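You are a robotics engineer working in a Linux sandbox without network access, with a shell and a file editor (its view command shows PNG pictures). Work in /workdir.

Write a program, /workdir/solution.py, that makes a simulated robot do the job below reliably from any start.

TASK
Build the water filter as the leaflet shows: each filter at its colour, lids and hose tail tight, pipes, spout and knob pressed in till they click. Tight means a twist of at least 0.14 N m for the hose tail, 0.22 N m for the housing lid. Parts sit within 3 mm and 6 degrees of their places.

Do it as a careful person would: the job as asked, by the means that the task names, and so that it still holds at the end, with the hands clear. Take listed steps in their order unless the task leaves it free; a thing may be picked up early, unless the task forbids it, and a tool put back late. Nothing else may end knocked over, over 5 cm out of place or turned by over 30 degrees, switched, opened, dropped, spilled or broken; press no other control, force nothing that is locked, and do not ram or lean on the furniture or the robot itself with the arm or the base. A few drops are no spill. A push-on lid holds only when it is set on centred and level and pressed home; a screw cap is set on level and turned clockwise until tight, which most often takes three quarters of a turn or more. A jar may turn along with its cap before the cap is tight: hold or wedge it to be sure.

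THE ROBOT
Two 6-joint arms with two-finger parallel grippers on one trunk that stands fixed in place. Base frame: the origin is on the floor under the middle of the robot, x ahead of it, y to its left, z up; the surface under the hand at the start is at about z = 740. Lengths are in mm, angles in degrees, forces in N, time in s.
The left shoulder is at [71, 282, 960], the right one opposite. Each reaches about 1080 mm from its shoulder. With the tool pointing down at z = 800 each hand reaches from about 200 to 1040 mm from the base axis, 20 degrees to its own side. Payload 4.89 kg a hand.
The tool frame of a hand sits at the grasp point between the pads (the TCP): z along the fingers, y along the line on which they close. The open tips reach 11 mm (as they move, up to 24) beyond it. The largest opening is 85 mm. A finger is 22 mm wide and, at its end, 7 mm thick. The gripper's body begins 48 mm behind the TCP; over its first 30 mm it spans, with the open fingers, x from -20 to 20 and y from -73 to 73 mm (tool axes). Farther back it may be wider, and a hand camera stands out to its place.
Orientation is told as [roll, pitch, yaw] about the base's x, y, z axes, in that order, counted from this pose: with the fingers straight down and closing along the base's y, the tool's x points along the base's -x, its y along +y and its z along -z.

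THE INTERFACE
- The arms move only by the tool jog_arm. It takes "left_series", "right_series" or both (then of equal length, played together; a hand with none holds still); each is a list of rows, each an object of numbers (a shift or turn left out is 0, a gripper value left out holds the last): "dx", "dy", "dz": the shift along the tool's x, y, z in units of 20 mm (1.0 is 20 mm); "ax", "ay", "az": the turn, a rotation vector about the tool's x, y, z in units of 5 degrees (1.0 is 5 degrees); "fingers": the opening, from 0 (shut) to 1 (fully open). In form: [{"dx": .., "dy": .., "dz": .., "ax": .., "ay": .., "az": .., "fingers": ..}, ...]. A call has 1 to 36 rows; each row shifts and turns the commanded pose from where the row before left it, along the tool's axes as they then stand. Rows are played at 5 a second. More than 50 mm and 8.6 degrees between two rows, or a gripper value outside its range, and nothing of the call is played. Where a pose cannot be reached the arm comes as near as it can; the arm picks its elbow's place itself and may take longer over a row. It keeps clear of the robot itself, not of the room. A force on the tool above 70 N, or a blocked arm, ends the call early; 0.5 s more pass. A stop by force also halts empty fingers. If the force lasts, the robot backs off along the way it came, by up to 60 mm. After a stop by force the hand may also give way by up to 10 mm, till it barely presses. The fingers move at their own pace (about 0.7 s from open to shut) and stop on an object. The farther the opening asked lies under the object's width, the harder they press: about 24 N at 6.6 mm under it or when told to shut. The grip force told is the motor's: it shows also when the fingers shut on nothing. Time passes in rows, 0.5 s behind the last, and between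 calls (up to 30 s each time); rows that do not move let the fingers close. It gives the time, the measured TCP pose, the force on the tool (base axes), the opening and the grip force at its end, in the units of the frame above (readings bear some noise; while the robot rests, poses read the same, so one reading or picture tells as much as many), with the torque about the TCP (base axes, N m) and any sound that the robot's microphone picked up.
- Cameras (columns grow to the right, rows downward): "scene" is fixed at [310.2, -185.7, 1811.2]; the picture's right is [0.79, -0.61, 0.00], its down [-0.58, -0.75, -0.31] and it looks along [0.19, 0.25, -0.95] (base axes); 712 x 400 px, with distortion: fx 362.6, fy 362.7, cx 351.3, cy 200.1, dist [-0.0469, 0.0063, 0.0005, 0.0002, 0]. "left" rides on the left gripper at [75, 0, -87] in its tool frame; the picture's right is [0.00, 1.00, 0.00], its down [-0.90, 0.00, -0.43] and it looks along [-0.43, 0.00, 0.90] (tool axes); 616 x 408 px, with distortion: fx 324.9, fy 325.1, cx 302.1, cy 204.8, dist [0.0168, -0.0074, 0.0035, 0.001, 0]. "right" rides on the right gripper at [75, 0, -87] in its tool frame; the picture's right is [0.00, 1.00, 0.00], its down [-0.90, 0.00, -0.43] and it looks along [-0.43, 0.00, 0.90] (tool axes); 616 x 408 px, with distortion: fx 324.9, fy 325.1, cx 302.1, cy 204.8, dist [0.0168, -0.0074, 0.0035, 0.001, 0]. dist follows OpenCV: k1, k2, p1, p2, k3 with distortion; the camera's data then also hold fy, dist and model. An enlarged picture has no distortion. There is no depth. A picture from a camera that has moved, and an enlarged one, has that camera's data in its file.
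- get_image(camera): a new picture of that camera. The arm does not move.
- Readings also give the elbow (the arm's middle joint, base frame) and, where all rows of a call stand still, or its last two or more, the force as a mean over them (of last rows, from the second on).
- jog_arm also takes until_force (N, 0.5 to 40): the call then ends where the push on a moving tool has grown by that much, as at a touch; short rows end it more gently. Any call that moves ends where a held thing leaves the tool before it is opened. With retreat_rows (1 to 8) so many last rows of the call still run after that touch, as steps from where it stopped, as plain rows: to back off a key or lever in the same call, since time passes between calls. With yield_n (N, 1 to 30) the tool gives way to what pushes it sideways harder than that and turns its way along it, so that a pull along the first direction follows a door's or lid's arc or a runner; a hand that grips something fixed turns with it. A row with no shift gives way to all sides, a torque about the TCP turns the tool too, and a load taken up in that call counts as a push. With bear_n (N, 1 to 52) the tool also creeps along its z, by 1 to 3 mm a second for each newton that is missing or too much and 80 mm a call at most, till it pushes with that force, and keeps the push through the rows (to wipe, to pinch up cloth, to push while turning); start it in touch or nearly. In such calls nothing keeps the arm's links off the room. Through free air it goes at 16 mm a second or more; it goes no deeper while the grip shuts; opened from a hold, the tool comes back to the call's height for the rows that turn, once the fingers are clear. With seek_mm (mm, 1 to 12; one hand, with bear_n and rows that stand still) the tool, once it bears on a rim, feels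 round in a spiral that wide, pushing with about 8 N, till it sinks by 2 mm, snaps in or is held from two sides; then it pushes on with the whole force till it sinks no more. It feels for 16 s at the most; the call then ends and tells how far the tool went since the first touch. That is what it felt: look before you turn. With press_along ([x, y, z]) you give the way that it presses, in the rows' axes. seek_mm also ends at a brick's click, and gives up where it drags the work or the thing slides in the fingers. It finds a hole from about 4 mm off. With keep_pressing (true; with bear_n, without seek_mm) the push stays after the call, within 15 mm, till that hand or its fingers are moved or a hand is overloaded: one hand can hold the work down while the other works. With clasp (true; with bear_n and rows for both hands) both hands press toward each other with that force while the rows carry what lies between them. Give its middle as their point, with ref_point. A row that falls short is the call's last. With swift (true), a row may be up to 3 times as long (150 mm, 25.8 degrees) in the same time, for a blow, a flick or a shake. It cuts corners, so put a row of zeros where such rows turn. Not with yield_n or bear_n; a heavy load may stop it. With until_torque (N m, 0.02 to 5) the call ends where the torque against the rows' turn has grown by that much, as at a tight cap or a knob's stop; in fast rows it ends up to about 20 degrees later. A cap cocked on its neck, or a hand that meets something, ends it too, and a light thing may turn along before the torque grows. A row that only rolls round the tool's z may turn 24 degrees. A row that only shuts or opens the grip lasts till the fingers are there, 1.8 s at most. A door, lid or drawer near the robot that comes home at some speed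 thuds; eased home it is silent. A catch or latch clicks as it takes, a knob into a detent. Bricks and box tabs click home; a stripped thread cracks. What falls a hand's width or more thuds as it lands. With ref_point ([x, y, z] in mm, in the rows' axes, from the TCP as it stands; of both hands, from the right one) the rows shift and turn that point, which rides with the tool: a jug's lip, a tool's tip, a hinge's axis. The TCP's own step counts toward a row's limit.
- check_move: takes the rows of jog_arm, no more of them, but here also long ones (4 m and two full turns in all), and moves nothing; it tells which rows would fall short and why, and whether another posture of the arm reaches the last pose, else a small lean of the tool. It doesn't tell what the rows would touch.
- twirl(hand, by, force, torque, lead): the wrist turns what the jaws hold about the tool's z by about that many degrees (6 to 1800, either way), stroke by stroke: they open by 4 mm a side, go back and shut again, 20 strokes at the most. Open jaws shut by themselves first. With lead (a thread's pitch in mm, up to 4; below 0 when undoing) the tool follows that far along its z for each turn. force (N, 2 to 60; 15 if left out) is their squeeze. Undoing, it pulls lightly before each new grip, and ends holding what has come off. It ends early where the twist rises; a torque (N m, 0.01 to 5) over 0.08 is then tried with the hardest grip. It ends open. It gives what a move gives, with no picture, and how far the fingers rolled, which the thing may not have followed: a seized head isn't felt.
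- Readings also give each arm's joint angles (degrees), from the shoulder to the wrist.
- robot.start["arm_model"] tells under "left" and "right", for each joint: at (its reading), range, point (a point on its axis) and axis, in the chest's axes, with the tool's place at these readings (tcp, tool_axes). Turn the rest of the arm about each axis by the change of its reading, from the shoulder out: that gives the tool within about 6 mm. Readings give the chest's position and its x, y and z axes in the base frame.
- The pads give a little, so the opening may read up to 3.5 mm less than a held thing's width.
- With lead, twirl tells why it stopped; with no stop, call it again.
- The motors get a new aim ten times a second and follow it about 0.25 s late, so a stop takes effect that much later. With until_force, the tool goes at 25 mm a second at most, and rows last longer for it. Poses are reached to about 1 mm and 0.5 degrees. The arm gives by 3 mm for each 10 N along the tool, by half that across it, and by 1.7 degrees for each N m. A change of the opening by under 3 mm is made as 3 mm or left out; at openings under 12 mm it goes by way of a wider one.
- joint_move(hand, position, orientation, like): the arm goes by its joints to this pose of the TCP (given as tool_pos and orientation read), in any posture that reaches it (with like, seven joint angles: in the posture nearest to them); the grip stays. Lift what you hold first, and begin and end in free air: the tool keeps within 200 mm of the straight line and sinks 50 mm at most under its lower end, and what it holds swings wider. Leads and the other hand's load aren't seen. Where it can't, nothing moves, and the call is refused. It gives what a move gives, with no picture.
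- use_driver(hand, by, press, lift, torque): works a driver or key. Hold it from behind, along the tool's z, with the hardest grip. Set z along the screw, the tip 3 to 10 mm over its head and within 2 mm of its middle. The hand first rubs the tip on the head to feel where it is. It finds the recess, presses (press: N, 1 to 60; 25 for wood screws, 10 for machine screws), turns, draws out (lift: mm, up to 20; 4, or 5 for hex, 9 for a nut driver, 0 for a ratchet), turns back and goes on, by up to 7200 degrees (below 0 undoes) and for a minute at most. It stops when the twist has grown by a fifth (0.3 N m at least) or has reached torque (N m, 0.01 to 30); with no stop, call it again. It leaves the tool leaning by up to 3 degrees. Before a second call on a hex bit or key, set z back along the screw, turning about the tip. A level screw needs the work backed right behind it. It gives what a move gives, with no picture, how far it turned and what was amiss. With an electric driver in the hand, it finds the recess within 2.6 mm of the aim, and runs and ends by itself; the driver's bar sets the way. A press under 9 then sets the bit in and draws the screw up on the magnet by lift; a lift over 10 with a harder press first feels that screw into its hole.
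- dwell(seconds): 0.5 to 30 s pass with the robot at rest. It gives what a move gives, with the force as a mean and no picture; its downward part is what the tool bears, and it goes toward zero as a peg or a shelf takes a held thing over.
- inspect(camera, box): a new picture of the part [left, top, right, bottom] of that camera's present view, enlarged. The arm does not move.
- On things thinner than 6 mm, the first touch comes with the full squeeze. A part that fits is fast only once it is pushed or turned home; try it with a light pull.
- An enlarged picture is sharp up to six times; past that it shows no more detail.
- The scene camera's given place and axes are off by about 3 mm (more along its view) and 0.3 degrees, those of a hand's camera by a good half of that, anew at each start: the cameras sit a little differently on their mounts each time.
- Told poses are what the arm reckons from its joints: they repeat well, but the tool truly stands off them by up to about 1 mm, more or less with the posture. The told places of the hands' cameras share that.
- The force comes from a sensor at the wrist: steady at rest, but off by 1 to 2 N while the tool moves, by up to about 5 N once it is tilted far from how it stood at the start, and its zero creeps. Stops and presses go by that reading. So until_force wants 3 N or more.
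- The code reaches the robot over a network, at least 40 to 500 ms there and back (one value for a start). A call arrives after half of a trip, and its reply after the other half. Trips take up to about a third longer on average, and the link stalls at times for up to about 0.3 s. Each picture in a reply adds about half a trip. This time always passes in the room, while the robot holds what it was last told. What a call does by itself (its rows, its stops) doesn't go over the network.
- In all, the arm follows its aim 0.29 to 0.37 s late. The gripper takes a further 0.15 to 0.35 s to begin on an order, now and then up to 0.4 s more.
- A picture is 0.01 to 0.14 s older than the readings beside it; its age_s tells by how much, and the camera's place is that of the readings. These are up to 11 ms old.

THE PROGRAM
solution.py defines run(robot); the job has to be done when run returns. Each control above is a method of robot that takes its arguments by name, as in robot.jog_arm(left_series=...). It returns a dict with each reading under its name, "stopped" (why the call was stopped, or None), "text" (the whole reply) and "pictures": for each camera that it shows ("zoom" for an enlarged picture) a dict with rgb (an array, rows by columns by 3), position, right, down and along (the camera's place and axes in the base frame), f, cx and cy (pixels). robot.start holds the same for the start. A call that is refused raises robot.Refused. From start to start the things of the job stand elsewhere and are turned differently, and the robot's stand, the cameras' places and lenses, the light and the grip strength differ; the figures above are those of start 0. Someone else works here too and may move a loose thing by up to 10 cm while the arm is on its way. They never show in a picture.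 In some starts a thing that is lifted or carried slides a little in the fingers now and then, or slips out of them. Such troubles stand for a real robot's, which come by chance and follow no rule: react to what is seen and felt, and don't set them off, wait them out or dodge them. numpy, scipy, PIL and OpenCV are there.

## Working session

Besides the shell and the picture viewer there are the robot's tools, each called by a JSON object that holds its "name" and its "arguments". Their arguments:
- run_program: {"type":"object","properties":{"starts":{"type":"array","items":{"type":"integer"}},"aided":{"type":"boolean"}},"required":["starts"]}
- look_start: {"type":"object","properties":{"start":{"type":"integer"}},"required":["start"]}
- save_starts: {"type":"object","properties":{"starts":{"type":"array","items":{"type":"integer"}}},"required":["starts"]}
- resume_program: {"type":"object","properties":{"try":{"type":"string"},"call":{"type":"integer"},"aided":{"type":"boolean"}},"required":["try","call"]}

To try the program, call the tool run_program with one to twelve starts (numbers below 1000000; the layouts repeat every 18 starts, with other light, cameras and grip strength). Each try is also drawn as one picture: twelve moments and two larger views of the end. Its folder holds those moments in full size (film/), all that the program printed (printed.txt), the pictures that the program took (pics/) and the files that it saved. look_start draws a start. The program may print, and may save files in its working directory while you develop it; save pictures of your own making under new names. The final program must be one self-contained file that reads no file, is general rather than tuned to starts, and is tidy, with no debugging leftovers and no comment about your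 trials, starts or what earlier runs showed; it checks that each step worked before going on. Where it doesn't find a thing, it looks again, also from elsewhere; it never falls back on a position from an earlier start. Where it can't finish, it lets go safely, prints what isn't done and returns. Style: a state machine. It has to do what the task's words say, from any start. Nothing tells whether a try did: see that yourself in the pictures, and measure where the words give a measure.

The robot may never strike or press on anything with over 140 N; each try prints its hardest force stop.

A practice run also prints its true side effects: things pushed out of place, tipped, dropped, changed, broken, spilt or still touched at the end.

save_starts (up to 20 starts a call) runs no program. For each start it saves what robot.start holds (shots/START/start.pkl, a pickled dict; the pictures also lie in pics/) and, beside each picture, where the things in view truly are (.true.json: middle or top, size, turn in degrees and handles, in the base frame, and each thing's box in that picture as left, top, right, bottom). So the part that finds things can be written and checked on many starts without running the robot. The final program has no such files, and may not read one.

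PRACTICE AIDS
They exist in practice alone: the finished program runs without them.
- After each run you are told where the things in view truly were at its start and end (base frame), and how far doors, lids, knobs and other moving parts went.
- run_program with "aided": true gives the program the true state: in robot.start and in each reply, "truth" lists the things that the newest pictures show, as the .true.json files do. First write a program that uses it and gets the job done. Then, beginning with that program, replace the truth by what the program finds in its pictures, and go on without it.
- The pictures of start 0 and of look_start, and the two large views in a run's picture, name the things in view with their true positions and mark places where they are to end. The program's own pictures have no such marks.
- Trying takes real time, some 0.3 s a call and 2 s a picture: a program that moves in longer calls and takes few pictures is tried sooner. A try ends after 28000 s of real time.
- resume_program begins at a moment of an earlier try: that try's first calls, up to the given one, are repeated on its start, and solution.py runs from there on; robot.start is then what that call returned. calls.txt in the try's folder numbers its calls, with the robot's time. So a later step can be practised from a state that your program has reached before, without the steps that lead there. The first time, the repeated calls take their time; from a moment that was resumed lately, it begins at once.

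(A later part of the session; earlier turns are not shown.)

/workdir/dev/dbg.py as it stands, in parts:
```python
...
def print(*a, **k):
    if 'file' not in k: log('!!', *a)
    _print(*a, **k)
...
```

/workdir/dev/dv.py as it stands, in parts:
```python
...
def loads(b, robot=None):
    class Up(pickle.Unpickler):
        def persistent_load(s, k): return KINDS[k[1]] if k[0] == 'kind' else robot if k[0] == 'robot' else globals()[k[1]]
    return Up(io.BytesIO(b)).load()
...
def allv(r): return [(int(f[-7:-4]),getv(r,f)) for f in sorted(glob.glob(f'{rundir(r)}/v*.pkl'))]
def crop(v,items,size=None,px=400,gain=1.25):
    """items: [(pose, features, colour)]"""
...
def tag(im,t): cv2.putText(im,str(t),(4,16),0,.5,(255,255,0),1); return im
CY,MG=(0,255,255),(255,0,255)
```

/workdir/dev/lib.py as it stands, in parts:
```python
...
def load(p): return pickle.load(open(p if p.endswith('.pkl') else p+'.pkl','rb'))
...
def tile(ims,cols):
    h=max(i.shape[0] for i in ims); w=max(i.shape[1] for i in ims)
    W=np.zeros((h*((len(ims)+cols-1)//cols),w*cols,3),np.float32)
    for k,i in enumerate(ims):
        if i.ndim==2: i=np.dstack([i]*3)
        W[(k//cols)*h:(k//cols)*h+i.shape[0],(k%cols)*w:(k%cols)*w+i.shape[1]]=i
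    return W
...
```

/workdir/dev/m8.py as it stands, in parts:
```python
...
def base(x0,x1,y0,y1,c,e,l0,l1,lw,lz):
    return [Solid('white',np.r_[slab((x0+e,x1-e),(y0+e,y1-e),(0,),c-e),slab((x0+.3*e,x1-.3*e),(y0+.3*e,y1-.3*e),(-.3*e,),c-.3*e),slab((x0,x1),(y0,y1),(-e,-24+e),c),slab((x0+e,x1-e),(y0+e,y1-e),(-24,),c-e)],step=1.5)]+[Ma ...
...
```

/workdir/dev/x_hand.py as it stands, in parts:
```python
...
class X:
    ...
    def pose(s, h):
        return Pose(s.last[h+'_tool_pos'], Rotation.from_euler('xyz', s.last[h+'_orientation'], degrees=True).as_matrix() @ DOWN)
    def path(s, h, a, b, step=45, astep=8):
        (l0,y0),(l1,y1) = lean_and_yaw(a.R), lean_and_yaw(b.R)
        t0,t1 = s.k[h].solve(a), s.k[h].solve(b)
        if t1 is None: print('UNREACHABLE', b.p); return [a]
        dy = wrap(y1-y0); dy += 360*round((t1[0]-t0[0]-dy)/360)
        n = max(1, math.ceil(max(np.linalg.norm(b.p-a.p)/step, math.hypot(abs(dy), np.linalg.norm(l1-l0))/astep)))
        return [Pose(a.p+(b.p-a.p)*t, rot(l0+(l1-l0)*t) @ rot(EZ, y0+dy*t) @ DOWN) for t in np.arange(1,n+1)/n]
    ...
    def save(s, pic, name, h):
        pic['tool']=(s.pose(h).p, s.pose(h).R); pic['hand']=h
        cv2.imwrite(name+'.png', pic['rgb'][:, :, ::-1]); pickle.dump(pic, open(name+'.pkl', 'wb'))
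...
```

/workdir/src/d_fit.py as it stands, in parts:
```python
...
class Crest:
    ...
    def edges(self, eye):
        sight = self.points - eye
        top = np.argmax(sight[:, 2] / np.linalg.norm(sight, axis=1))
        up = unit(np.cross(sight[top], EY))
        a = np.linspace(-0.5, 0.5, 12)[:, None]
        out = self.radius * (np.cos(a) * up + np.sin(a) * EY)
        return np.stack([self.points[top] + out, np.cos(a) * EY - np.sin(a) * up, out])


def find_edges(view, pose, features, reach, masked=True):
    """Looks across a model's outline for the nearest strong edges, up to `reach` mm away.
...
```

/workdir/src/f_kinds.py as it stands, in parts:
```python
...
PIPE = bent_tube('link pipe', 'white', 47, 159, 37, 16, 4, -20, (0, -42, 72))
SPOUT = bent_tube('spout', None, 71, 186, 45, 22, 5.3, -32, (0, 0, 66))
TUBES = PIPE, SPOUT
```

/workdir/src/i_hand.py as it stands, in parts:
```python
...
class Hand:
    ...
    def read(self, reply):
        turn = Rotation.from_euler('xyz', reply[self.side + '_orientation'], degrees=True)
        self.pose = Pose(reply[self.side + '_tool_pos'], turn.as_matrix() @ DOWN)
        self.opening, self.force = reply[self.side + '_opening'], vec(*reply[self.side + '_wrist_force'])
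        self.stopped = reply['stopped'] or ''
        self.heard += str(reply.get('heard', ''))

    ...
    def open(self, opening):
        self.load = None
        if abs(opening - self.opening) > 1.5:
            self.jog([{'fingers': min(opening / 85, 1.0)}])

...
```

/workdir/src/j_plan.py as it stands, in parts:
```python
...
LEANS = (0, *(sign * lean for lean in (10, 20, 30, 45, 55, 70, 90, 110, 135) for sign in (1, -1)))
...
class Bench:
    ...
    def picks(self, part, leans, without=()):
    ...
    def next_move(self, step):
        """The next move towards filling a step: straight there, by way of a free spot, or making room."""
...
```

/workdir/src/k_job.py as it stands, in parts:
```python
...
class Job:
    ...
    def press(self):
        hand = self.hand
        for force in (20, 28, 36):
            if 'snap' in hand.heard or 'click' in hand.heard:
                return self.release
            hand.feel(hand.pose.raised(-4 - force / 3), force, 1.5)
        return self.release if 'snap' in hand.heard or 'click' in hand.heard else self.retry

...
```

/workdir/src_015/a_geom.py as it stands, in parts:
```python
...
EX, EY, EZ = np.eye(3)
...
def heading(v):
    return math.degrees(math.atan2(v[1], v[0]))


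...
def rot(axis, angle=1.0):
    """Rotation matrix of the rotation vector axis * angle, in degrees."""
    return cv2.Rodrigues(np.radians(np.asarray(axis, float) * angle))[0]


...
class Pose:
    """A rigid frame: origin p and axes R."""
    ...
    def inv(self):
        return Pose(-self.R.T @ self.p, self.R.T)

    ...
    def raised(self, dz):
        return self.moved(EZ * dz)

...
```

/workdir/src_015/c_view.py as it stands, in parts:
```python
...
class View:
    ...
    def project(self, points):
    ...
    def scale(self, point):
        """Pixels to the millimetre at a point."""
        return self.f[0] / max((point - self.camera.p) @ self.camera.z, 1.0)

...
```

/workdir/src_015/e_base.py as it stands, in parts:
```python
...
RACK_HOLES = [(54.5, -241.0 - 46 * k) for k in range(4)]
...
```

```bash
cd /workdir; awk '/APPROACH seal/{f=1} f' runs/016_start218/log.txt | cut -c1-250
```

```text
[49] APPROACH seal left spin 0 lean 0 cost 8.6 drop 25.5 seat from [665.7, -168.5, 760.1] to [830.2, 106.0, 849.5]
  50 t106.0 l 1  [831.3, 105.6, 956.6] [0.8, 0.3, -15.3] F [-0.1, 0.3, -0.1] M [-0.01, 0.0, 0.01] op 14.4   
  51 t109.5 l 12  [666.9, -194.1, 852.2] [-0.1, -0.3, 0.3] F [-0.5, 0.0, 0.4] M [0.0, -0.05, 0.02] op 14.4 0.1  
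  52 get_image left
    sight 1.43 [0.4, 0.4, 0.1] [0.0, -0.0, 0.0] err [0.1, -0.0, -0.7] tilt 0.0/0
[52] GRASP 
  53 t111.2 l 1  [666.3, -192.8, 837.8] [0.0, -0.2, 0.3] F [-0.1, -0.4, 0.6] M [0.09, 0.02, 0.01] op 14.4   
  54 t114.3 l 10 {'until_force': 6} [666.2, -193.7, 787.8] [0.0, 0.4, 0.3] F [-0.1, 0.1, -0.2] M [0.0, -0.01, 0.02] op 14.4 0.1  
  55 t116.8 l 6 {'until_force': 4} [666.1, -193.6, 783.1] [0.1, -0.1, -0.2] F [0.2, 0.3, 1.3] M [0.01, 0.03, 0.01] op 14.4 0.2 row 6: TOUCH {'stopped in row 6 (left hand)': "the force on the tool changed by as much as was asked; the commanded pose no
  56 t118.4 l 1  [666.1, -193.7, 783.1] [0.1, -0.1, -0.2] F [0.1, 0.2, 0.2] M [-0.01, 0.02, 0.01] op 5.2 26.3  
  57 t120.0 l 3  [666.2, -193.7, 812.8] [0.0, -0.1, -0.2] F [-0.3, 0.2, -0.4] M [0.0, -0.03, 0.0] op 5.2 26.4  
  58 get_image left
    gauge 0.99 vs nominal [-0.5, 0.2, 1.1] [3.0, -0.2, 0.0] err [-0.2, 0.7, 0.2] tilt 3.0/3
[58] CARRY gap -60.0 off [-164.3, -274.2]
  59 t125.8 l 20  [823.4, 82.8, 909.4] [-2.9, 0.1, -14.8] F [-0.2, 0.0, 0.0] M [0.02, -0.02, 0.02] op 5.2 26.4  
[59] AIM gap 35.4 off [-1.1, 0.4]
  60 get_image left
    gauge 0.98 vs nominal [-0.6, 0.1, 1.2] [3.0, 0.3, -0.0] err [-0.0, 0.4, -0.3] tilt 0.4/0
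    find_seat 0.97 [0.7, -0.6, 0.0] [0.0, 0.0, -0.1] [831.0, 20.4, 773.5] -0.03
  61 t127.7 l 1  [825.7, 82.0, 908.4] [-2.9, 0.1, -14.8] F [0.1, -0.1, -0.2] M [0.03, 0.03, 0.02] op 5.2 26.1  
[61] LOWER gap 34.4 off [0.2, 0.2]
  62 t129.6 l 4 {'until_force': 5} [824.9, 82.0, 899.4] [-3.3, -0.4, -15.2] F [-0.2, -0.2, 0.5] M [0.05, -0.02, 0.03] op 5.2 26.8  
[62] RELEASE gap 25.3 off [-0.2, -0.1]
  63 t131.8 l 1  [824.7, 82.1, 899.4] [-3.1, -0.9, -15.2] F [-0.6, 0.0, 0.1] M [0.01, -0.08, 0.02] op 14.0   
  64 t133.9 l 5  [825.1, 86.1, 969.6] [-3.1, -0.9, -15.2] F [0.1, 0.0, -0.5] M [0.0, 0.03, 0.0] op 14.0 0.1  
[64] CHECK 
  65 get_image left
    check 0.71 [-0.6, 0.6, 0.2] 0.8 err [-0.6, -0.0, -0.6] tilt 0.8/0 | goal err [0.0, -0.6, -0.8] tilt 0.0/0
[65] PLAN 
[65] APPROACH lid right spin 315 lean 0 cost 2.3 drop 0.0 aside from [769.7, -231.9, 767.7] to [724.0, 35.5, 749.5]
  66 t140.7 l 16  [330.6, 448.8, 1102.3] [0.0, 0.1, -0.1] F [0.1, -0.1, -0.3] M [0.06, 0.02, 0.02] op 14.0 0.1  
  67 t142.4 r 1  [329.8, -399.3, 1100.8] [0.0, 0.2, 0.0] F [0.5, 0.2, 0.1] M [-0.03, 0.09, 0.0] op 71.2   
  68 t146.6 r 16  [769.6, -231.5, 846.8] [-0.1, -0.1, -45.0] F [-0.7, 0.2, 0.4] M [-0.03, -0.09, 0.0] op 71.2 0.1  
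  69 get_image right
    sight 1.23 [-0.3, -0.1, -0.1] [-0.0, -0.0, 0.0] err [-0.6, 0.0, -0.4] tilt 0.0/0
[69] GRASP 
  70 t148.4 r 1  [769.9, -232.5, 831.1] [0.3, 0.2, -44.5] F [-0.3, 0.3, 0.4] M [-0.04, -0.04, 0.0] op 71.2 0.1  
  71 t151.7 r 11 {'until_force': 6} [768.9, -232.2, 776.1] [-0.1, -0.1, -45.0] F [0.2, 0.4, 0.5] M [-0.05, 0.04, 0.01] op 71.2 0.1  
  72 t153.9 r 1  [768.9, -232.2, 776.3] [-0.1, -0.1, -45.0] F [0.2, 0.1, 0.4] M [-0.02, 0.06, -0.01] op 57.6 28.9  
  73 t155.5 r 3  [769.1, -231.1, 806.7] [-0.1, -0.2, -45.0] F [-0.5, 0.5, -0.6] M [-0.07, -0.06, 0.0] op 57.6 29.0  
  74 get_image right
    gauge 0.85 vs nominal [0.3, -0.3, 1.0] [-0.6, -0.6, -0.0] err [0.2, -0.3, 1.1] tilt 1.0/0
[74] CARRY gap 31.8 off [45.5, -267.0]
  75 t160.1 r 15  [724.0, 34.8, 803.5] [0.2, 0.7, -0.3] F [-0.8, 0.3, 0.3] M [-0.05, -0.11, 0.01] op 57.6 28.9  
[75] AIM gap 28.6 off [0.2, -0.6]
  76 get_image right
    gauge 0.82 vs nominal [0.4, -0.4, 0.8] [-0.8, -0.9, -0.0] err [-0.9, -0.2, -0.2] tilt 0.6/1
  77 t162.1 r 1  [723.7, 35.8, 805.6] [-0.4, 1.2, 0.2] F [0.1, 0.1, -0.2] M [-0.02, 0.04, -0.01] op 57.6 29.1  
[77] LOWER gap 30.6 off [-0.2, 0.2]
  78 t166.0 r 14 {'until_force': 5} [724.6, 36.1, 776.4] [-0.3, 0.9, 0.1] F [-0.2, 0.5, 0.7] M [-0.08, -0.02, 0.01] op 57.6 28.6 row 14: TOUCH {'stopped in row 14 (right hand)': "the force on the tool changed by as much as was asked; the commanded po
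[78] RELEASE gap 1.4 off [0.8, 0.5]
  79 t167.7 r 1  [724.7, 36.1, 776.4] [-0.3, 1.4, 0.0] F [-0.6, 0.2, 0.5] M [-0.03, -0.09, 0.01] op 71.6   
  80 t169.8 r 5  [726.5, 35.7, 846.6] [-0.3, 1.4, 0.0] F [0.0, 0.1, -0.7] M [-0.04, 0.0, -0.01] op 71.6   
[80] PLAN 
[80] APPROACH lid left spin 300 lean 0 cost 2.9 drop 0.0 seat from [724.0, 35.5, 767.2] to [831.0, 105.4, 852.8]
  81 t174.8 r 18  [328.3, -399.8, 1097.5] [0.5, -0.2, 0.2] F [-0.2, 0.1, -0.3] M [-0.02, -0.02, 0.0] op 71.6   
  82 t177.3 l 1  [330.7, 449.1, 1102.5] [0.0, 0.1, -0.1] F [-0.2, 0.4, -0.3] M [-0.02, -0.02, 0.02] op 71.2   
  83 t181.9 l 18  [723.4, 35.2, 846.3] [-0.1, -0.2, -15.2] F [0.0, -0.2, 0.6] M [0.06, -0.01, 0.0] op 71.2   
  84 get_image left
    sight 1.22 [1.4, 0.2, -0.0] [-0.0, -0.0, -0.0] err [-0.2, -0.4, -0.8] tilt 0.0/0
[84] GRASP 
  85 t183.8 l 1  [724.9, 36.7, 830.5] [0.2, 0.4, -14.7] F [0.2, 0.1, 0.1] M [0.01, 0.01, 0.03] op 71.2   
  86 t187.0 l 11 {'until_force': 6} [725.4, 36.7, 774.9] [-0.1, 0.0, -15.2] F [0.0, 0.1, -0.2] M [0.01, 0.0, 0.01] op 71.2   
  87 t189.3 l 1  [725.2, 36.7, 775.4] [0.0, -0.4, -15.2] F [-0.5, 0.0, 0.5] M [0.04, 0.0, 0.02] op 58.0 28.7  
  88 t190.9 l 3  [725.2, 36.7, 805.3] [-0.2, -0.1, -15.2] F [0.2, 0.2, -0.6] M [-0.01, 0.02, 0.01] op 58.0 28.6  
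  89 get_image left
    gauge 0.79 vs nominal [-0.2, 0.3, 1.6] [0.1, 0.1, -0.0] err [-0.1, -0.3, 0.3] tilt 0.2/0
[89] CARRY gap -72.2 off [-106.1, -68.7]
  90 t195.4 l 14  [830.9, 105.1, 908.4] [0.0, -0.5, -15.2] F [-0.3, 0.1, 0.1] M [0.0, -0.05, 0.03] op 58.0 28.9  
[90] AIM gap 30.9 off [-0.2, -0.3]
  91 get_image left
    gauge 0.7 vs nominal [-0.2, 0.5, 1.9] [0.9, 0.5, -0.0] err [-0.2, 0.2, 0.8] tilt 0.5/0
    find_seat 0.99 [-0.2, 0.2, 0.1] [0.0, 0.0, -0.0] [830.8, 20.6, 773.6] -0.04
  92 t197.3 l 1  [831.0, 105.9, 907.1] [0.1, -1.0, -15.2] F [0.2, 0.0, -0.3] M [0.0, 0.03, 0.02] op 58.0 29.2  
[92] LOWER gap 29.8 off [0.1, 0.4]
  93 t200.7 l 14 {'until_force': 5} [831.3, 105.6, 884.9] [0.0, -0.9, -14.8] F [0.5, -0.2, 0.7] M [0.03, -0.01, 0.04] op 58.0 29.0 row 12: TOUCH {'stopped in row 12 (left hand)': "the force on the tool changed by as much as was asked; the commanded p
[93] SCREW gap 7.6 off [0.3, 0.0]
  94 t202.3 l 3 {'bear_n': 8} [831.5, 105.5, 884.8] [0.0, -0.8, -14.8] F [-1.3, 0.4, 9.0] M [0.05, 0.08, 0.03] op 58.0 28.8  
  95 t205.8 l 12 {'bear_n': 8, 'until_torque': 0.3} [831.1, 105.6, 883.6] [0.3, 0.3, -134.5] F [-0.7, 0.2, 7.3] M [0.15, 0.29, 0.05] op 58.0 29.1  
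  96 t245.8 l twirl {'by': 480, 'force': 25, 'torque': 0.3, 'lead': 3} [830.0, 104.8, 882.7] [0.6, -0.7, -74.8] F [0.1, -0.2, -0.3] M [0.05, 0.03, 0.02] op 72.0 0.1  {'fingers rolled': 480.0, 'strokes': 4}
  97 t272.0 l twirl {'by': 480, 'force': 25, 'torque': 0.3, 'lead': 3} [830.2, 105.9, 882.2] [0.0, -0.9, -33.9] F [0.2, -0.7, -0.3] M [0.09, 0.06, 0.02] op 72.4 0.1 the twist at the wrist rose to the torque asked for {'fingers rolled': 113.0, 'stroke
[97] RELEASE 
  98 t274.1 l 5  [829.5, 106.6, 952.4] [0.0, -1.0, -33.9] F [0.3, 0.0, -0.1] M [0.01, 0.03, 0.0] op 72.4 0.1  
[98] CHECK 
  99 get_image left
    check 0.88 [0.1, -0.2, 1.0] 1.0 err [-0.3, 0.5, 0.7] tilt 1.0/0 | goal err [-0.1, 0.6, -0.4] tilt 0.0/0
[99] PLAN 
[99] APPROACH link pipe right spin 0 lean -20 cost 7.4 drop 0.0 seat from [861.4, -221.4, 831.6] to [877.9, 105.6, 759.6]
  100 t279.2 l 16  [329.6, 449.3, 1100.2] [-0.1, 0.1, 0.1] F [0.1, 0.3, -0.4] M [-0.03, 0.02, 0.02] op 72.4   
  101 t281.3 r 1  [328.7, -400.2, 1097.4] [0.5, -0.2, 0.2] F [-1.0, 0.2, -0.4] M [-0.03, -0.13, 0.01] op 21.2   
  102 t285.4 r 15  [846.0, -222.3, 984.1] [0.0, -20.7, 0.4] F [0.0, -0.3, -0.1] M [0.01, 0.01, 0.02] op 21.2 0.1  
[102] GRASP 
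  103 t286.6 r 1  [850.9, -221.5, 971.6] [0.0, -20.8, 0.4] F [-0.6, -0.3, -0.2] M [0.02, -0.06, 0.02] op 21.2   
  104 t290.0 r 12 {'until_force': 6} [870.4, -221.0, 919.1] [0.0, -20.8, 0.4] F [-0.6, -0.1, 0.3] M [-0.02, -0.04, 0.03] op 21.2   
  105 t291.9 r 1  [870.4, -221.0, 919.3] [0.0, -20.8, 0.4] F [-0.6, -0.2, 0.2] M [0.0, -0.05, 0.02] op 8.0 28.5  
  106 t294.1 r 6  [870.3, -221.3, 971.6] [0.0, -20.8, 0.4] F [0.0, -0.9, -1.1] M [0.1, -0.02, 0.05] op 8.0 28.8  
[106] CARRY gap 45.1 off [8.0, -326.8]
  107 t297.5 r 12  [865.1, 63.1, 999.1] [0.3, -20.1, 0.1] F [0.0, -1.3, -0.6] M [0.16, -0.01, 0.08] op 8.0 28.8  
[107] AIM gap 72.5 off [0.7, -41.6]
  108 get_image right
    gauge 0.98 vs nominal [0.3, -0.5, -0.1] [-0.2, -0.0, 0.0] err [0.2, -0.8, -4.7] tilt 0.2/0
    find_seat 0.96 [0.4, -1.2, 0.1] [0.0, 0.0, 0.0] [831.2, 19.5, 773.6] -0.04
  109 t299.8 r 3  [863.9, 97.2, 998.5] [0.4, -19.7, -0.3] F [0.6, -0.3, 0.0] M [0.02, 0.1, 0.03] op 8.0 28.5  
  110 t301.8 r 5  [865.0, 104.0, 951.0] [-0.2, -20.3, -0.2] F [0.0, -0.9, -0.5] M [0.11, -0.01, 0.05] op 8.0 29.0  
[110] LOWER gap 24.2 off [1.2, -1.6]
  111 t305.4 r 12 {'until_force': 5} [864.4, 103.9, 926.9] [0.4, -20.2, 0.1] F [0.7, -0.3, -0.2] M [0.0, 0.06, 0.02] op 8.0 28.9 row 12: TOUCH {'stopped in row 12 (right hand)': "the force on the tool changed by as much as was asked; the commanded po
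[111] PRESS gap 0.1 off [0.3, 0.1]
  112 t308.1 r 8 {'until_force': 20} [864.9, 104.3, 925.6] [0.4, -20.2, 0.1] F [-1.2, -1.0, 15.1] M [-0.09, -0.05, -0.03] op 8.0 29.0  {'heard': 'snap'}
[112] RELEASE gap -1.2 off [0.8, 0.5]
  113 t309.4 r 1  [864.6, 104.2, 925.6] [0.5, -20.3, 0.0] F [3.5, -0.3, 8.2] M [-0.04, -0.08, 0.04] op 8.0 28.7  
  114 t311.4 r 1  [864.7, 104.2, 925.7] [0.5, -20.3, 0.0] F [0.1, -0.1, -0.3] M [-0.02, 0.02, 0.02] op 22.0   
  115 t313.4 r 5  [839.9, 103.5, 985.8] [0.4, -19.8, 0.0] F [0.2, -0.8, -0.7] M [0.1, 0.01, 0.03] op 22.0   
[115] CHECK 
[115] PLAN 
[115] APPROACH spout right spin 0 lean -32 cost 8.1 drop 0.0 seat from [849.8, -359.9, 845.0] to [878.1, -130.6, 759.6]
  116 t315.2 r 1  [839.9, 103.5, 985.8] [0.4, -19.8, 0.0] F [0.1, -1.2, -0.8] M [0.13, -0.01, 0.06] op 24.8 0.1  
  117 t318.9 r 13  [827.6, -361.1, 1001.4] [0.3, -32.7, 1.3] F [0.4, -0.9, -0.3] M [0.09, 0.07, 0.08] op 24.8 0.1  
[117] GRASP 
  118 t320.1 r 1  [835.1, -359.9, 989.2] [-0.3, -32.7, 1.2] F [0.1, -0.7, -0.3] M [0.06, 0.03, 0.06] op 24.8   
  119 t323.5 r 12 {'until_force': 6} [864.7, -359.4, 942.2] [0.2, -32.6, 0.8] F [0.3, -0.4, -0.5] M [0.02, 0.04, 0.04] op 24.8   
  120 t325.4 r 1  [864.9, -359.6, 942.3] [0.2, -32.6, 0.9] F [0.4, -0.7, -0.1] M [-0.03, 0.06, 0.03] op 10.8 28.8  
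  121 t327.6 r 6  [865.1, -359.6, 994.3] [0.2, -32.6, 0.8] F [-0.2, -0.9, -0.8] M [0.07, -0.01, 0.07] op 10.8 28.9  
[121] CARRY gap 44.8 off [8.6, -228.1]
  122 t332.6 r 20  [856.5, -130.7, 1015.3] [0.1, -32.0, 0.3] F [0.2, -1.2, -1.3] M [0.13, 0.01, 0.09] op 10.8 28.6  
[122] AIM gap 65.6 off [-2.0, 0.3]
  123 get_image right
    gauge 0.94 vs nominal [2.1, -0.5, -2.8] [-0.2, -0.7, -0.0] 
    find_seat 0.92 [0.2, -0.4, 0.0] [0.0, 0.0, 0.0] [831.4, 19.1, 773.7] -0.03
  124 t334.5 r 1  [859.9, -131.3, 1019.6] [0.0, -31.4, -0.2] F [0.0, -1.2, -0.9] M [0.12, 0.01, 0.09] op 10.8 28.7  
  125 get_image right
    gauge 0.98 vs nominal [2.1, -0.7, -2.8] [-0.2, -0.7, -0.0] 
    find_seat 0.92 [-0.1, -0.2, 0.0] [0.0, 0.0, -0.1] [831.2, 18.9, 773.7] -0.09
  126 t336.4 r 1  [858.8, -131.2, 1019.4] [0.0, -31.5, -0.1] F [0.3, -0.9, -0.7] M [0.08, 0.06, 0.07] op 10.8 28.3  
  127 t338.3 r 4  [859.1, -130.2, 976.3] [0.5, -31.0, -0.4] F [0.0, -1.2, -1.3] M [0.11, -0.01, 0.08] op 10.8 28.6  
[127] LOWER gap 23.1 off [-1.0, 1.7]
  128 t341.6 r 11 {'until_force': 5} [858.7, -131.3, 949.6] [0.6, -31.5, -0.4] F [0.4, -1.2, 3.0] M [0.1, 0.02, 0.08] op 10.8 28.5  
[128] PRESS gap -3.4 off [0.3, 0.9]
  129 t344.3 r 8 {'until_force': 20} [859.9, -130.8, 948.4] [0.7, -32.2, -0.5] F [2.5, 1.0, 15.5] M [0.07, -0.12, 0.05] op 10.8 29.0  {'heard': 'snap'}
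[129] RELEASE gap -4.4 off [3.9, 1.7]
  130 t345.5 r 1  [859.8, -130.7, 948.4] [0.7, -32.3, -0.5] F [5.9, -0.2, 10.6] M [0.08, -0.18, 0.06] op 10.8 29.0  
  131 t347.6 r 1  [859.9, -130.7, 948.3] [0.7, -32.2, -0.5] F [0.3, -1.0, -0.3] M [0.09, 0.05, 0.1] op 24.8 0.1  
  132 t349.6 r 5  [821.8, -131.2, 1000.2] [0.6, -31.6, 0.0] F [0.6, -0.4, -0.7] M [0.03, 0.06, 0.04] op 24.8   
[132] CHECK 
[132] PLAN 
[132] FINISH 
  133 t353.7 r 15  [329.2, -397.6, 1102.9] [-0.2, -0.1, -0.1] F [-0.3, 0.1, -0.4] M [-0.03, -0.04, 0.0] op 24.8 0.1  
!! undone [0, 1, 2, 4, 5, 7, 8, 10, 11, 13, 14, 16, 17]
```

View /workdir/runs/016_start218/film.png

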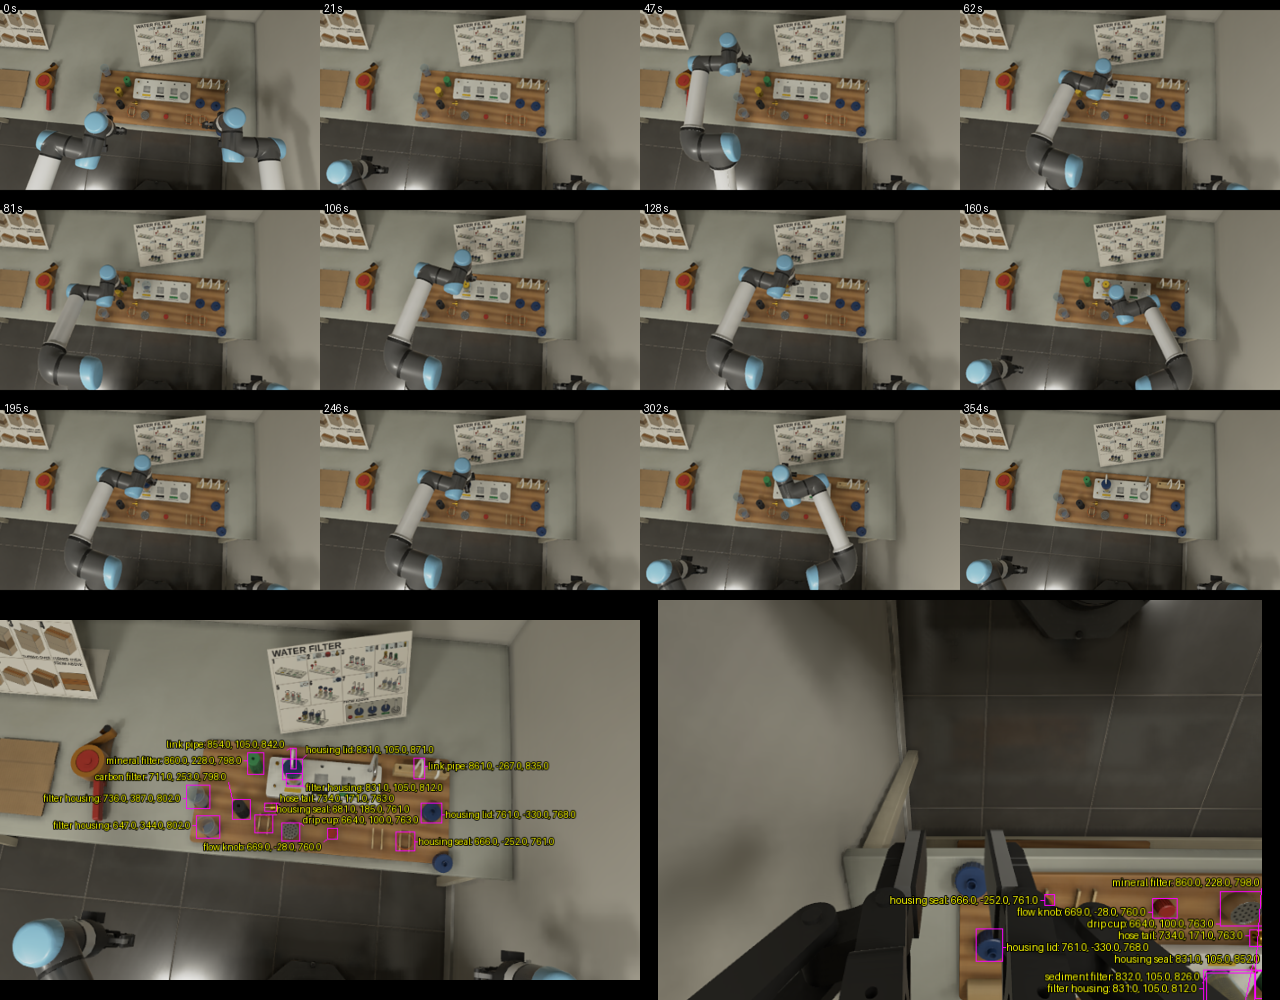

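```bash
cd /workdir; cat > dev/p5.py <<'E'
exec(open('/workdir/dev/dv.py').read())
ims=[]
for r in sorted(glob.glob(f'/workdir/runs/{sys.argv[1]}*')):
    last=None
    for n,v in allv(os.path.basename(r)):
        m=v.job.move
        if v.state=='aim' and m.part.kind in TUBES and (last is None or n>last+3):
            last=n; k=m.part.kind; p=v.tool*v.job.hand.load.pose; out=[]
            for e in k.in_hand:
                pts,px,nm,c=find_edges(v,p,[e],4,False)
                d=((px-v.project(p(pts)))*nm).sum(1)/v.scale(p(pts.mean(0))); mid=abs(pts[:,1])<1.5
                out+=[float(np.median(d[mid]).round(2)),float(np.median(c[mid]).round(2))]
                ims.append(tag(crop(v,[(p,[e],CY)],size=50,px=200,gain=1.1),n))
            print(r[-8:],n,k.name,out)
save(tile(ims[:32],8))
E
python3 dev/p5.py 016; ls runs/016_start218/film
```

```text
start218 108 link pipe [-0.41, 0.56, -0.16, 0.45]
start218 123 spout [-0.1, 0.71, 1.14, 0.1]
00_0s.png
01_21s.png
02_47s.png
03_62s.png
04_81s.png
05_106s.png
06_128s.png
07_160s.png
08_195s.png
09_246s.png
10_302s.png
11_354s.png
```

View /workdir/dev/v.png

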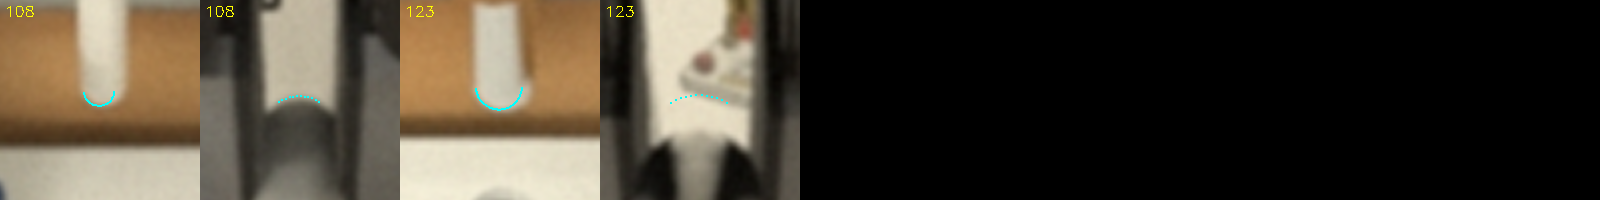

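```bash
cd /workdir; cat > dev/p6.py <<'E'
exec(open('/workdir/dev/dv.py').read())
ims=[]
for r in ['015_start223','015_start201','016_start218']:
    vs=allv(r); B=vs[8][1].job.bench.base; hs={h.side:h for h in vs[8][1].job.hands}
    for n,v in vs[5:8]:
        v.camera=v.tool*hs['right'].mount
        p=B*Pose((*RACK_HOLES[3],-21),rot(EY,-0.7))
        ims.append(tag(crop(v,[(p,SPOUT.outline,CY)],px=420,gain=1.1),n))
save(tile(ims,3))
E
python3 dev/p6.py
```

```text
(no output)
```

View /workdir/dev/v.png

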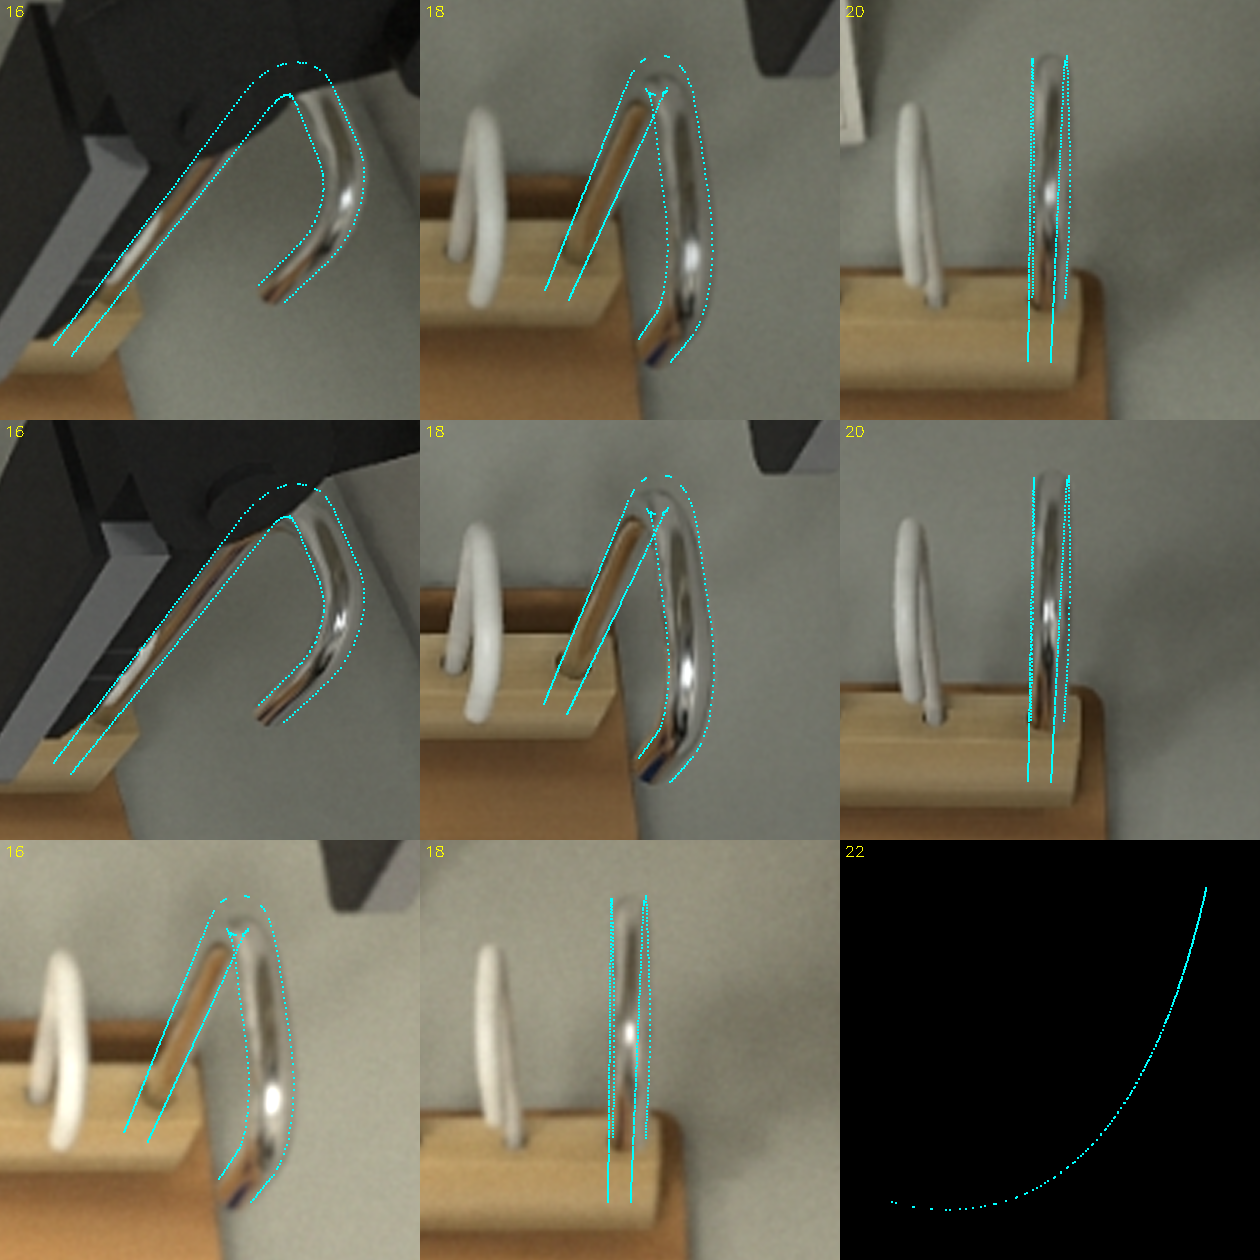

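```bash
cd /workdir; python3 - <<'E'
def sub(f,a,b):
    s=open(f).read(); assert a in s,(f,a); open(f,'w').write(s.replace(a,b))
sub('src/f_kinds.py',"71, 186, 45, 22, 5.3","71, 184.5, 43.5, 27, 5.3")
sub('src/d_fit.py',"np.linspace(-0.5, 0.5, 12)","np.linspace(-0.75, 0.75, 16)")
sub('src/k_job.py',"hand.pose.raised(-4 - force / 3)","hand.pose.raised(-3 - 0.65 * force)")
E
grep -n -B3 -A3 "no hose" runs/015_start218/log.txt | cut -c1-200; grep "    base" runs/015_start218/log.txt | head -2| cut -c1-700; ls runs/015_start218/s0[45]*; cat > dev/p7.py <<'E'
exec(open('/workdir/dev/dv.py').read())
n,now,b=load(sys.argv[1]); j=loads(b); B=j.bench
for p in B.loose: print(p.kind.name,B.base.inv()(p.middle).round(),round(p.pose.tilt),round(heading(p.pose.z)))
st=j.step; part=[p for p in B.loose if p.kind is st.kind][0]
print(len(B.picks(part,LEANS)),[(m.hand.side,m.spin,m.lean,round(m.cost,1)) for m in B.picks(part,LEANS)][:30])
t=time.time(); m=B.next_move(st); print(m and (m.part.kind.name,m.hand.side,m.spin,m.lean,m.goal.tilt),time.time()-t)
E
python3 dev/p7.py $(ls runs/015_start218/s0[45]*_plan.pkl | head -1)
```

```text
80-  51 get_image left
81-    check 1.00 [0.0, 0.2, -0.1] 0.7 err [-0.2, 0.5, -0.6] tilt 0.7/0 | goal err [-0.2, 0.2, -0.5] tilt 0.0/0
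82-[51] PLAN 
83:!! Trouble: no hose tail is in sight and in reach.
84-[51] RECOVER 
85-  52 t112.5 l 1  [797.3, 162.1, 864.6] [0.2, 0.0, -15.0] F [0.0, 0.2, -0.3] M [-0.01, 0.0, -0.01] op 58.0 0.1  
86-  53 t114.6 l 5  [797.2, 161.8, 933.9] [0.2, 0.0, -15.0] F [0.3, 0.3, -0.4] M [-0.02, 0.05, 0.0] op 58.0 0.1  
    base [830.8, 19.8, 773.6] 0.05 [('link', 30, -287, 1), ('link', 30, -333, 1), ('link', 30, -241, 1), ('spou', 18, -380, 1), ('sedi', -42, 252, 0), ('carb', -120, 234, 0), ('mine', 29, 208, 0), ('lid', -224, -389, 15), ('lid', -61, -251, 0), ('lid', -70, -350, 0), ('knob', -162, -48, 0), ('hose', -95, 152, 90), ('seal', -165, -188, 0), ('seal', -165, -272, 0), ('seal', -150, 166, 0), ('drip', -167, 81, 0), ('hous', -95, 367, 0), ('hous', -184, 325, 0), ('hous', 88, 353, 0)]
    base [830.7, 19.8, 773.5] 0.03 [('link', 30, -287, 1), ('link', 30, -241, 1), ('link', 30, -333, 1), ('spou', 18, -379, 1), ('sedi', -42, 252, 0), ('carb', -120, 233, 0), ('mine', 29, 208, 0), ('lid', -225, -389, 14), ('lid', -61, -252, 0), ('lid', -70, -351, 0), ('hose', -98, 152, 90), ('seal', -165, -188, 0), ('seal', -165, -272, 0), ('seal', -150, 165, 0), ('hous', -96, 367, 0), ('hous', -185, 325, 0), ('hous', 88, 353, 0)]
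runs/015_start218/s041_carry.pkl
runs/015_start218/s043_aim.pkl
runs/015_start218/s045_lower.pkl
runs/015_start218/s046_press.pkl
runs/015_start218/s047_release.pkl
runs/015_start218/s050_check.pkl
runs/015_start218/s051_plan.pkl
runs/015_start218/s051_recover.pkl
runs/015_start218/s053_survey.pkl
link pipe [  30. -287.   58.] 1 175
link pipe [  30. -333.   58.] 1 -179
link pipe [  31. -241.   58.] 1 173
spout [  18. -380.   71.] 1 -171
sediment filter [-42. 251.  23.] 0 -136
carbon filter [-120.  233.   24.] 0 138
mineral filter [ 28. 208.  23.] 0 162
lid [-223. -390.  -10.] 15 -165
lid [ -61. -252.   -6.] 0 -160
lid [ -69. -351.   -6.] 0 -164
hose tail [-95. 152. -11.] 90 98
seal [-165. -188.  -14.] 0 -152
seal [-164. -272.  -15.] 0 -151
seal [-150.  165.  -13.] 0 -119
housing [-96. 367.  28.] 0 132
housing [-185.  324.   28.] 0 112
housing [ 88. 353.  29.] 0 63
0 []
None 0.6091511249542236
```

```bash
cd /workdir; cat > dev/p8.py <<'E'
import json,glob,numpy as np
BX={0:(631,20),1:(631,-80),2:(831,20),3:(581,-80),4:(681,20),5:(581,20),6:(731,20),7:(631,20),8:(681,-30),9:(731,20),10:(631,-80),11:(831,20),12:(731,20),13:(731,-80),14:(731,-80),15:(731,-80),16:(631,-30),17:(631,-30)}
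for s in range(18):
    T={}
    for f in glob.glob(f'shots/{s}/pics/*.true.json'):
        d=json.load(open(f)); L=[v for v in d.values() if isinstance(v,list)][0]
        for t in L: T[(t['name'],tuple(t['centre']))]=t
    print(s,' '.join(f"{n.split()[-1][:2] if 'filter' not in n.split()[-1] else n[:2].upper()}({c[0]-BX[s][0]:.0f},{c[1]-BX[s][1]:.0f}{',T%d'%t['tilt'] if t['tilt']>3 else ''})" for (n,c),t in sorted(T.items()) if 'pipe' not in n and 'seal' not in n))
E
python3 dev/p8.py
```

```text
0 CA(-103,248) cu(-167,-100) ho(-222,261) ho(-180,355) ho(31,332) kn(-112,-11) ta(-107,57,T90) li(-70,-350) li(-70,-250) MI(86,252) SE(-33,235)
1 CA(-124,247) cu(-168,-106) ho(-202,336) ho(-100,374) ho(213,308,T87) kn(-149,17) ta(-165,87,T90) li(-83,-275) li(-70,-350) MI(40,212) SE(-65,238)
2 CA(-120,233) cu(-167,80) ho(-184,324) ho(-95,367) ho(89,353) kn(-162,-48) ta(-94,151,T90) li(-70,-350) li(-61,-252) MI(29,208) SE(-42,252)
3 CA(-99,231) cu(-123,-93) ho(-221,389) ho(-10,481,T87) ho(90,327) kn(-133,17) ta(-135,85) li(-70,-350) li(-70,-250) MI(108,238) SE(-28,223)
4 CA(-175,252) cu(-121,-107) ho(-183,346) ho(-42,340) ho(82,322) kn(-166,-14) ta(-120,52,T90) li(-70,-350) li(-70,-250) MI(28,219) SE(-107,249)
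5 CA(-134,252) cu(-135,-105) ho(-221,152) ho(-192,342) ho(86,381) kn(-175,-31) ta(-125,11,T90) li(-82,-263) li(-70,-350) MI(108,121) SE(-42,252)
6 CA(-173,237) cu(-129,-66) ho(-166,342) ho(-42,340) ho(47,389) kn(-135,-10) ta(-118,82,T90) li(-70,-350) li(-55,-258) MI(107,155) SE(3,219)
7 CA(-134,252) cu(-134,-89) ho(-83,346) ho(9,350) ho(109,326) kn(-102,-31) ta(-158,58,T90) li(-81,-256) li(-70,-350) MI(46,222) SE(-35,234)
8 CA(-134,252) cu(-144,-77) ho(-161,386) ho(-51,387) ho(40,376) kn(-154,-8) ta(-94,118,T90) li(-74,-404) li(-70,-250) MI(110,199) SE(-51,202)
9 CA(-156,256) cu(-171,-113) ho(-179,359) ho(-38,362) ho(79,489,T87) kn(-135,-10) ta(-118,72,T90) li(-74,-421,T17) li(-70,-250) MI(86,264) SE(-8,212)
10 CA(-134,252) cu(-168,-41) ho(-220,267) ho(-79,483,T87) ho(110,307) kn(-153,19) ta(-93,148,T90) li(-70,-350) li(-69,-265) MI(16,226) SE(-77,235)
11 CA(-134,252) cu(-172,-83) ho(-213,88) ho(-125,468,T87) ho(203,373,T87) kn(-101,-41) ta(-125,63,T90) li(-70,-350) li(-70,-250) MI(20,252) SE(-72,227)
12 CA(-170,246) cu(-120,-46) ho(-162,359) ho(-42,340) ho(101,361) kn(-108,18) ta(-178,103,T90) li(-70,-350) li(-70,-250) MI(93,222) SE(-42,252)
13 CA(-125,269) cu(-147,-84) ho(-204,361) ho(14,372) ho(104,304) kn(-135,-10) ta(-151,75,T90) li(-103,-422,T16) li(-62,-239) MI(90,220) SE(24,279)
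14 CA(-153,230) cu(-157,-111) ho(-193,365) ho(16,290) ho(22,468,T87) kn(-162,-22) ta(-135,85) li(-70,-350) li(-70,-250) MI(95,274) SE(-66,266)
15 CA(-134,252) cu(-124,-79) ho(-164,321) ho(-23,340) ho(75,358) kn(-156,24) ta(-122,99,T90) li(-70,-350) li(-68,-260) MI(41,204) SE(-71,234)
16 CA(-101,243) cu(-145,-88) ho(-222,472,T87) ho(-175,295) ho(169,469,T87) kn(-165,-6) ta(-125,40,T90) li(-99,-416,T20) li(-52,-275) MI(50,252) SE(-42,252)
17 CA(-169,253) cu(-138,-80) ho(-181,360) ho(-36,377) ho(95,373) kn(-92,63) ta(-171,82,T90) li(-70,-350) li(-70,-250) MI(46,206) SE(-22,208)
```

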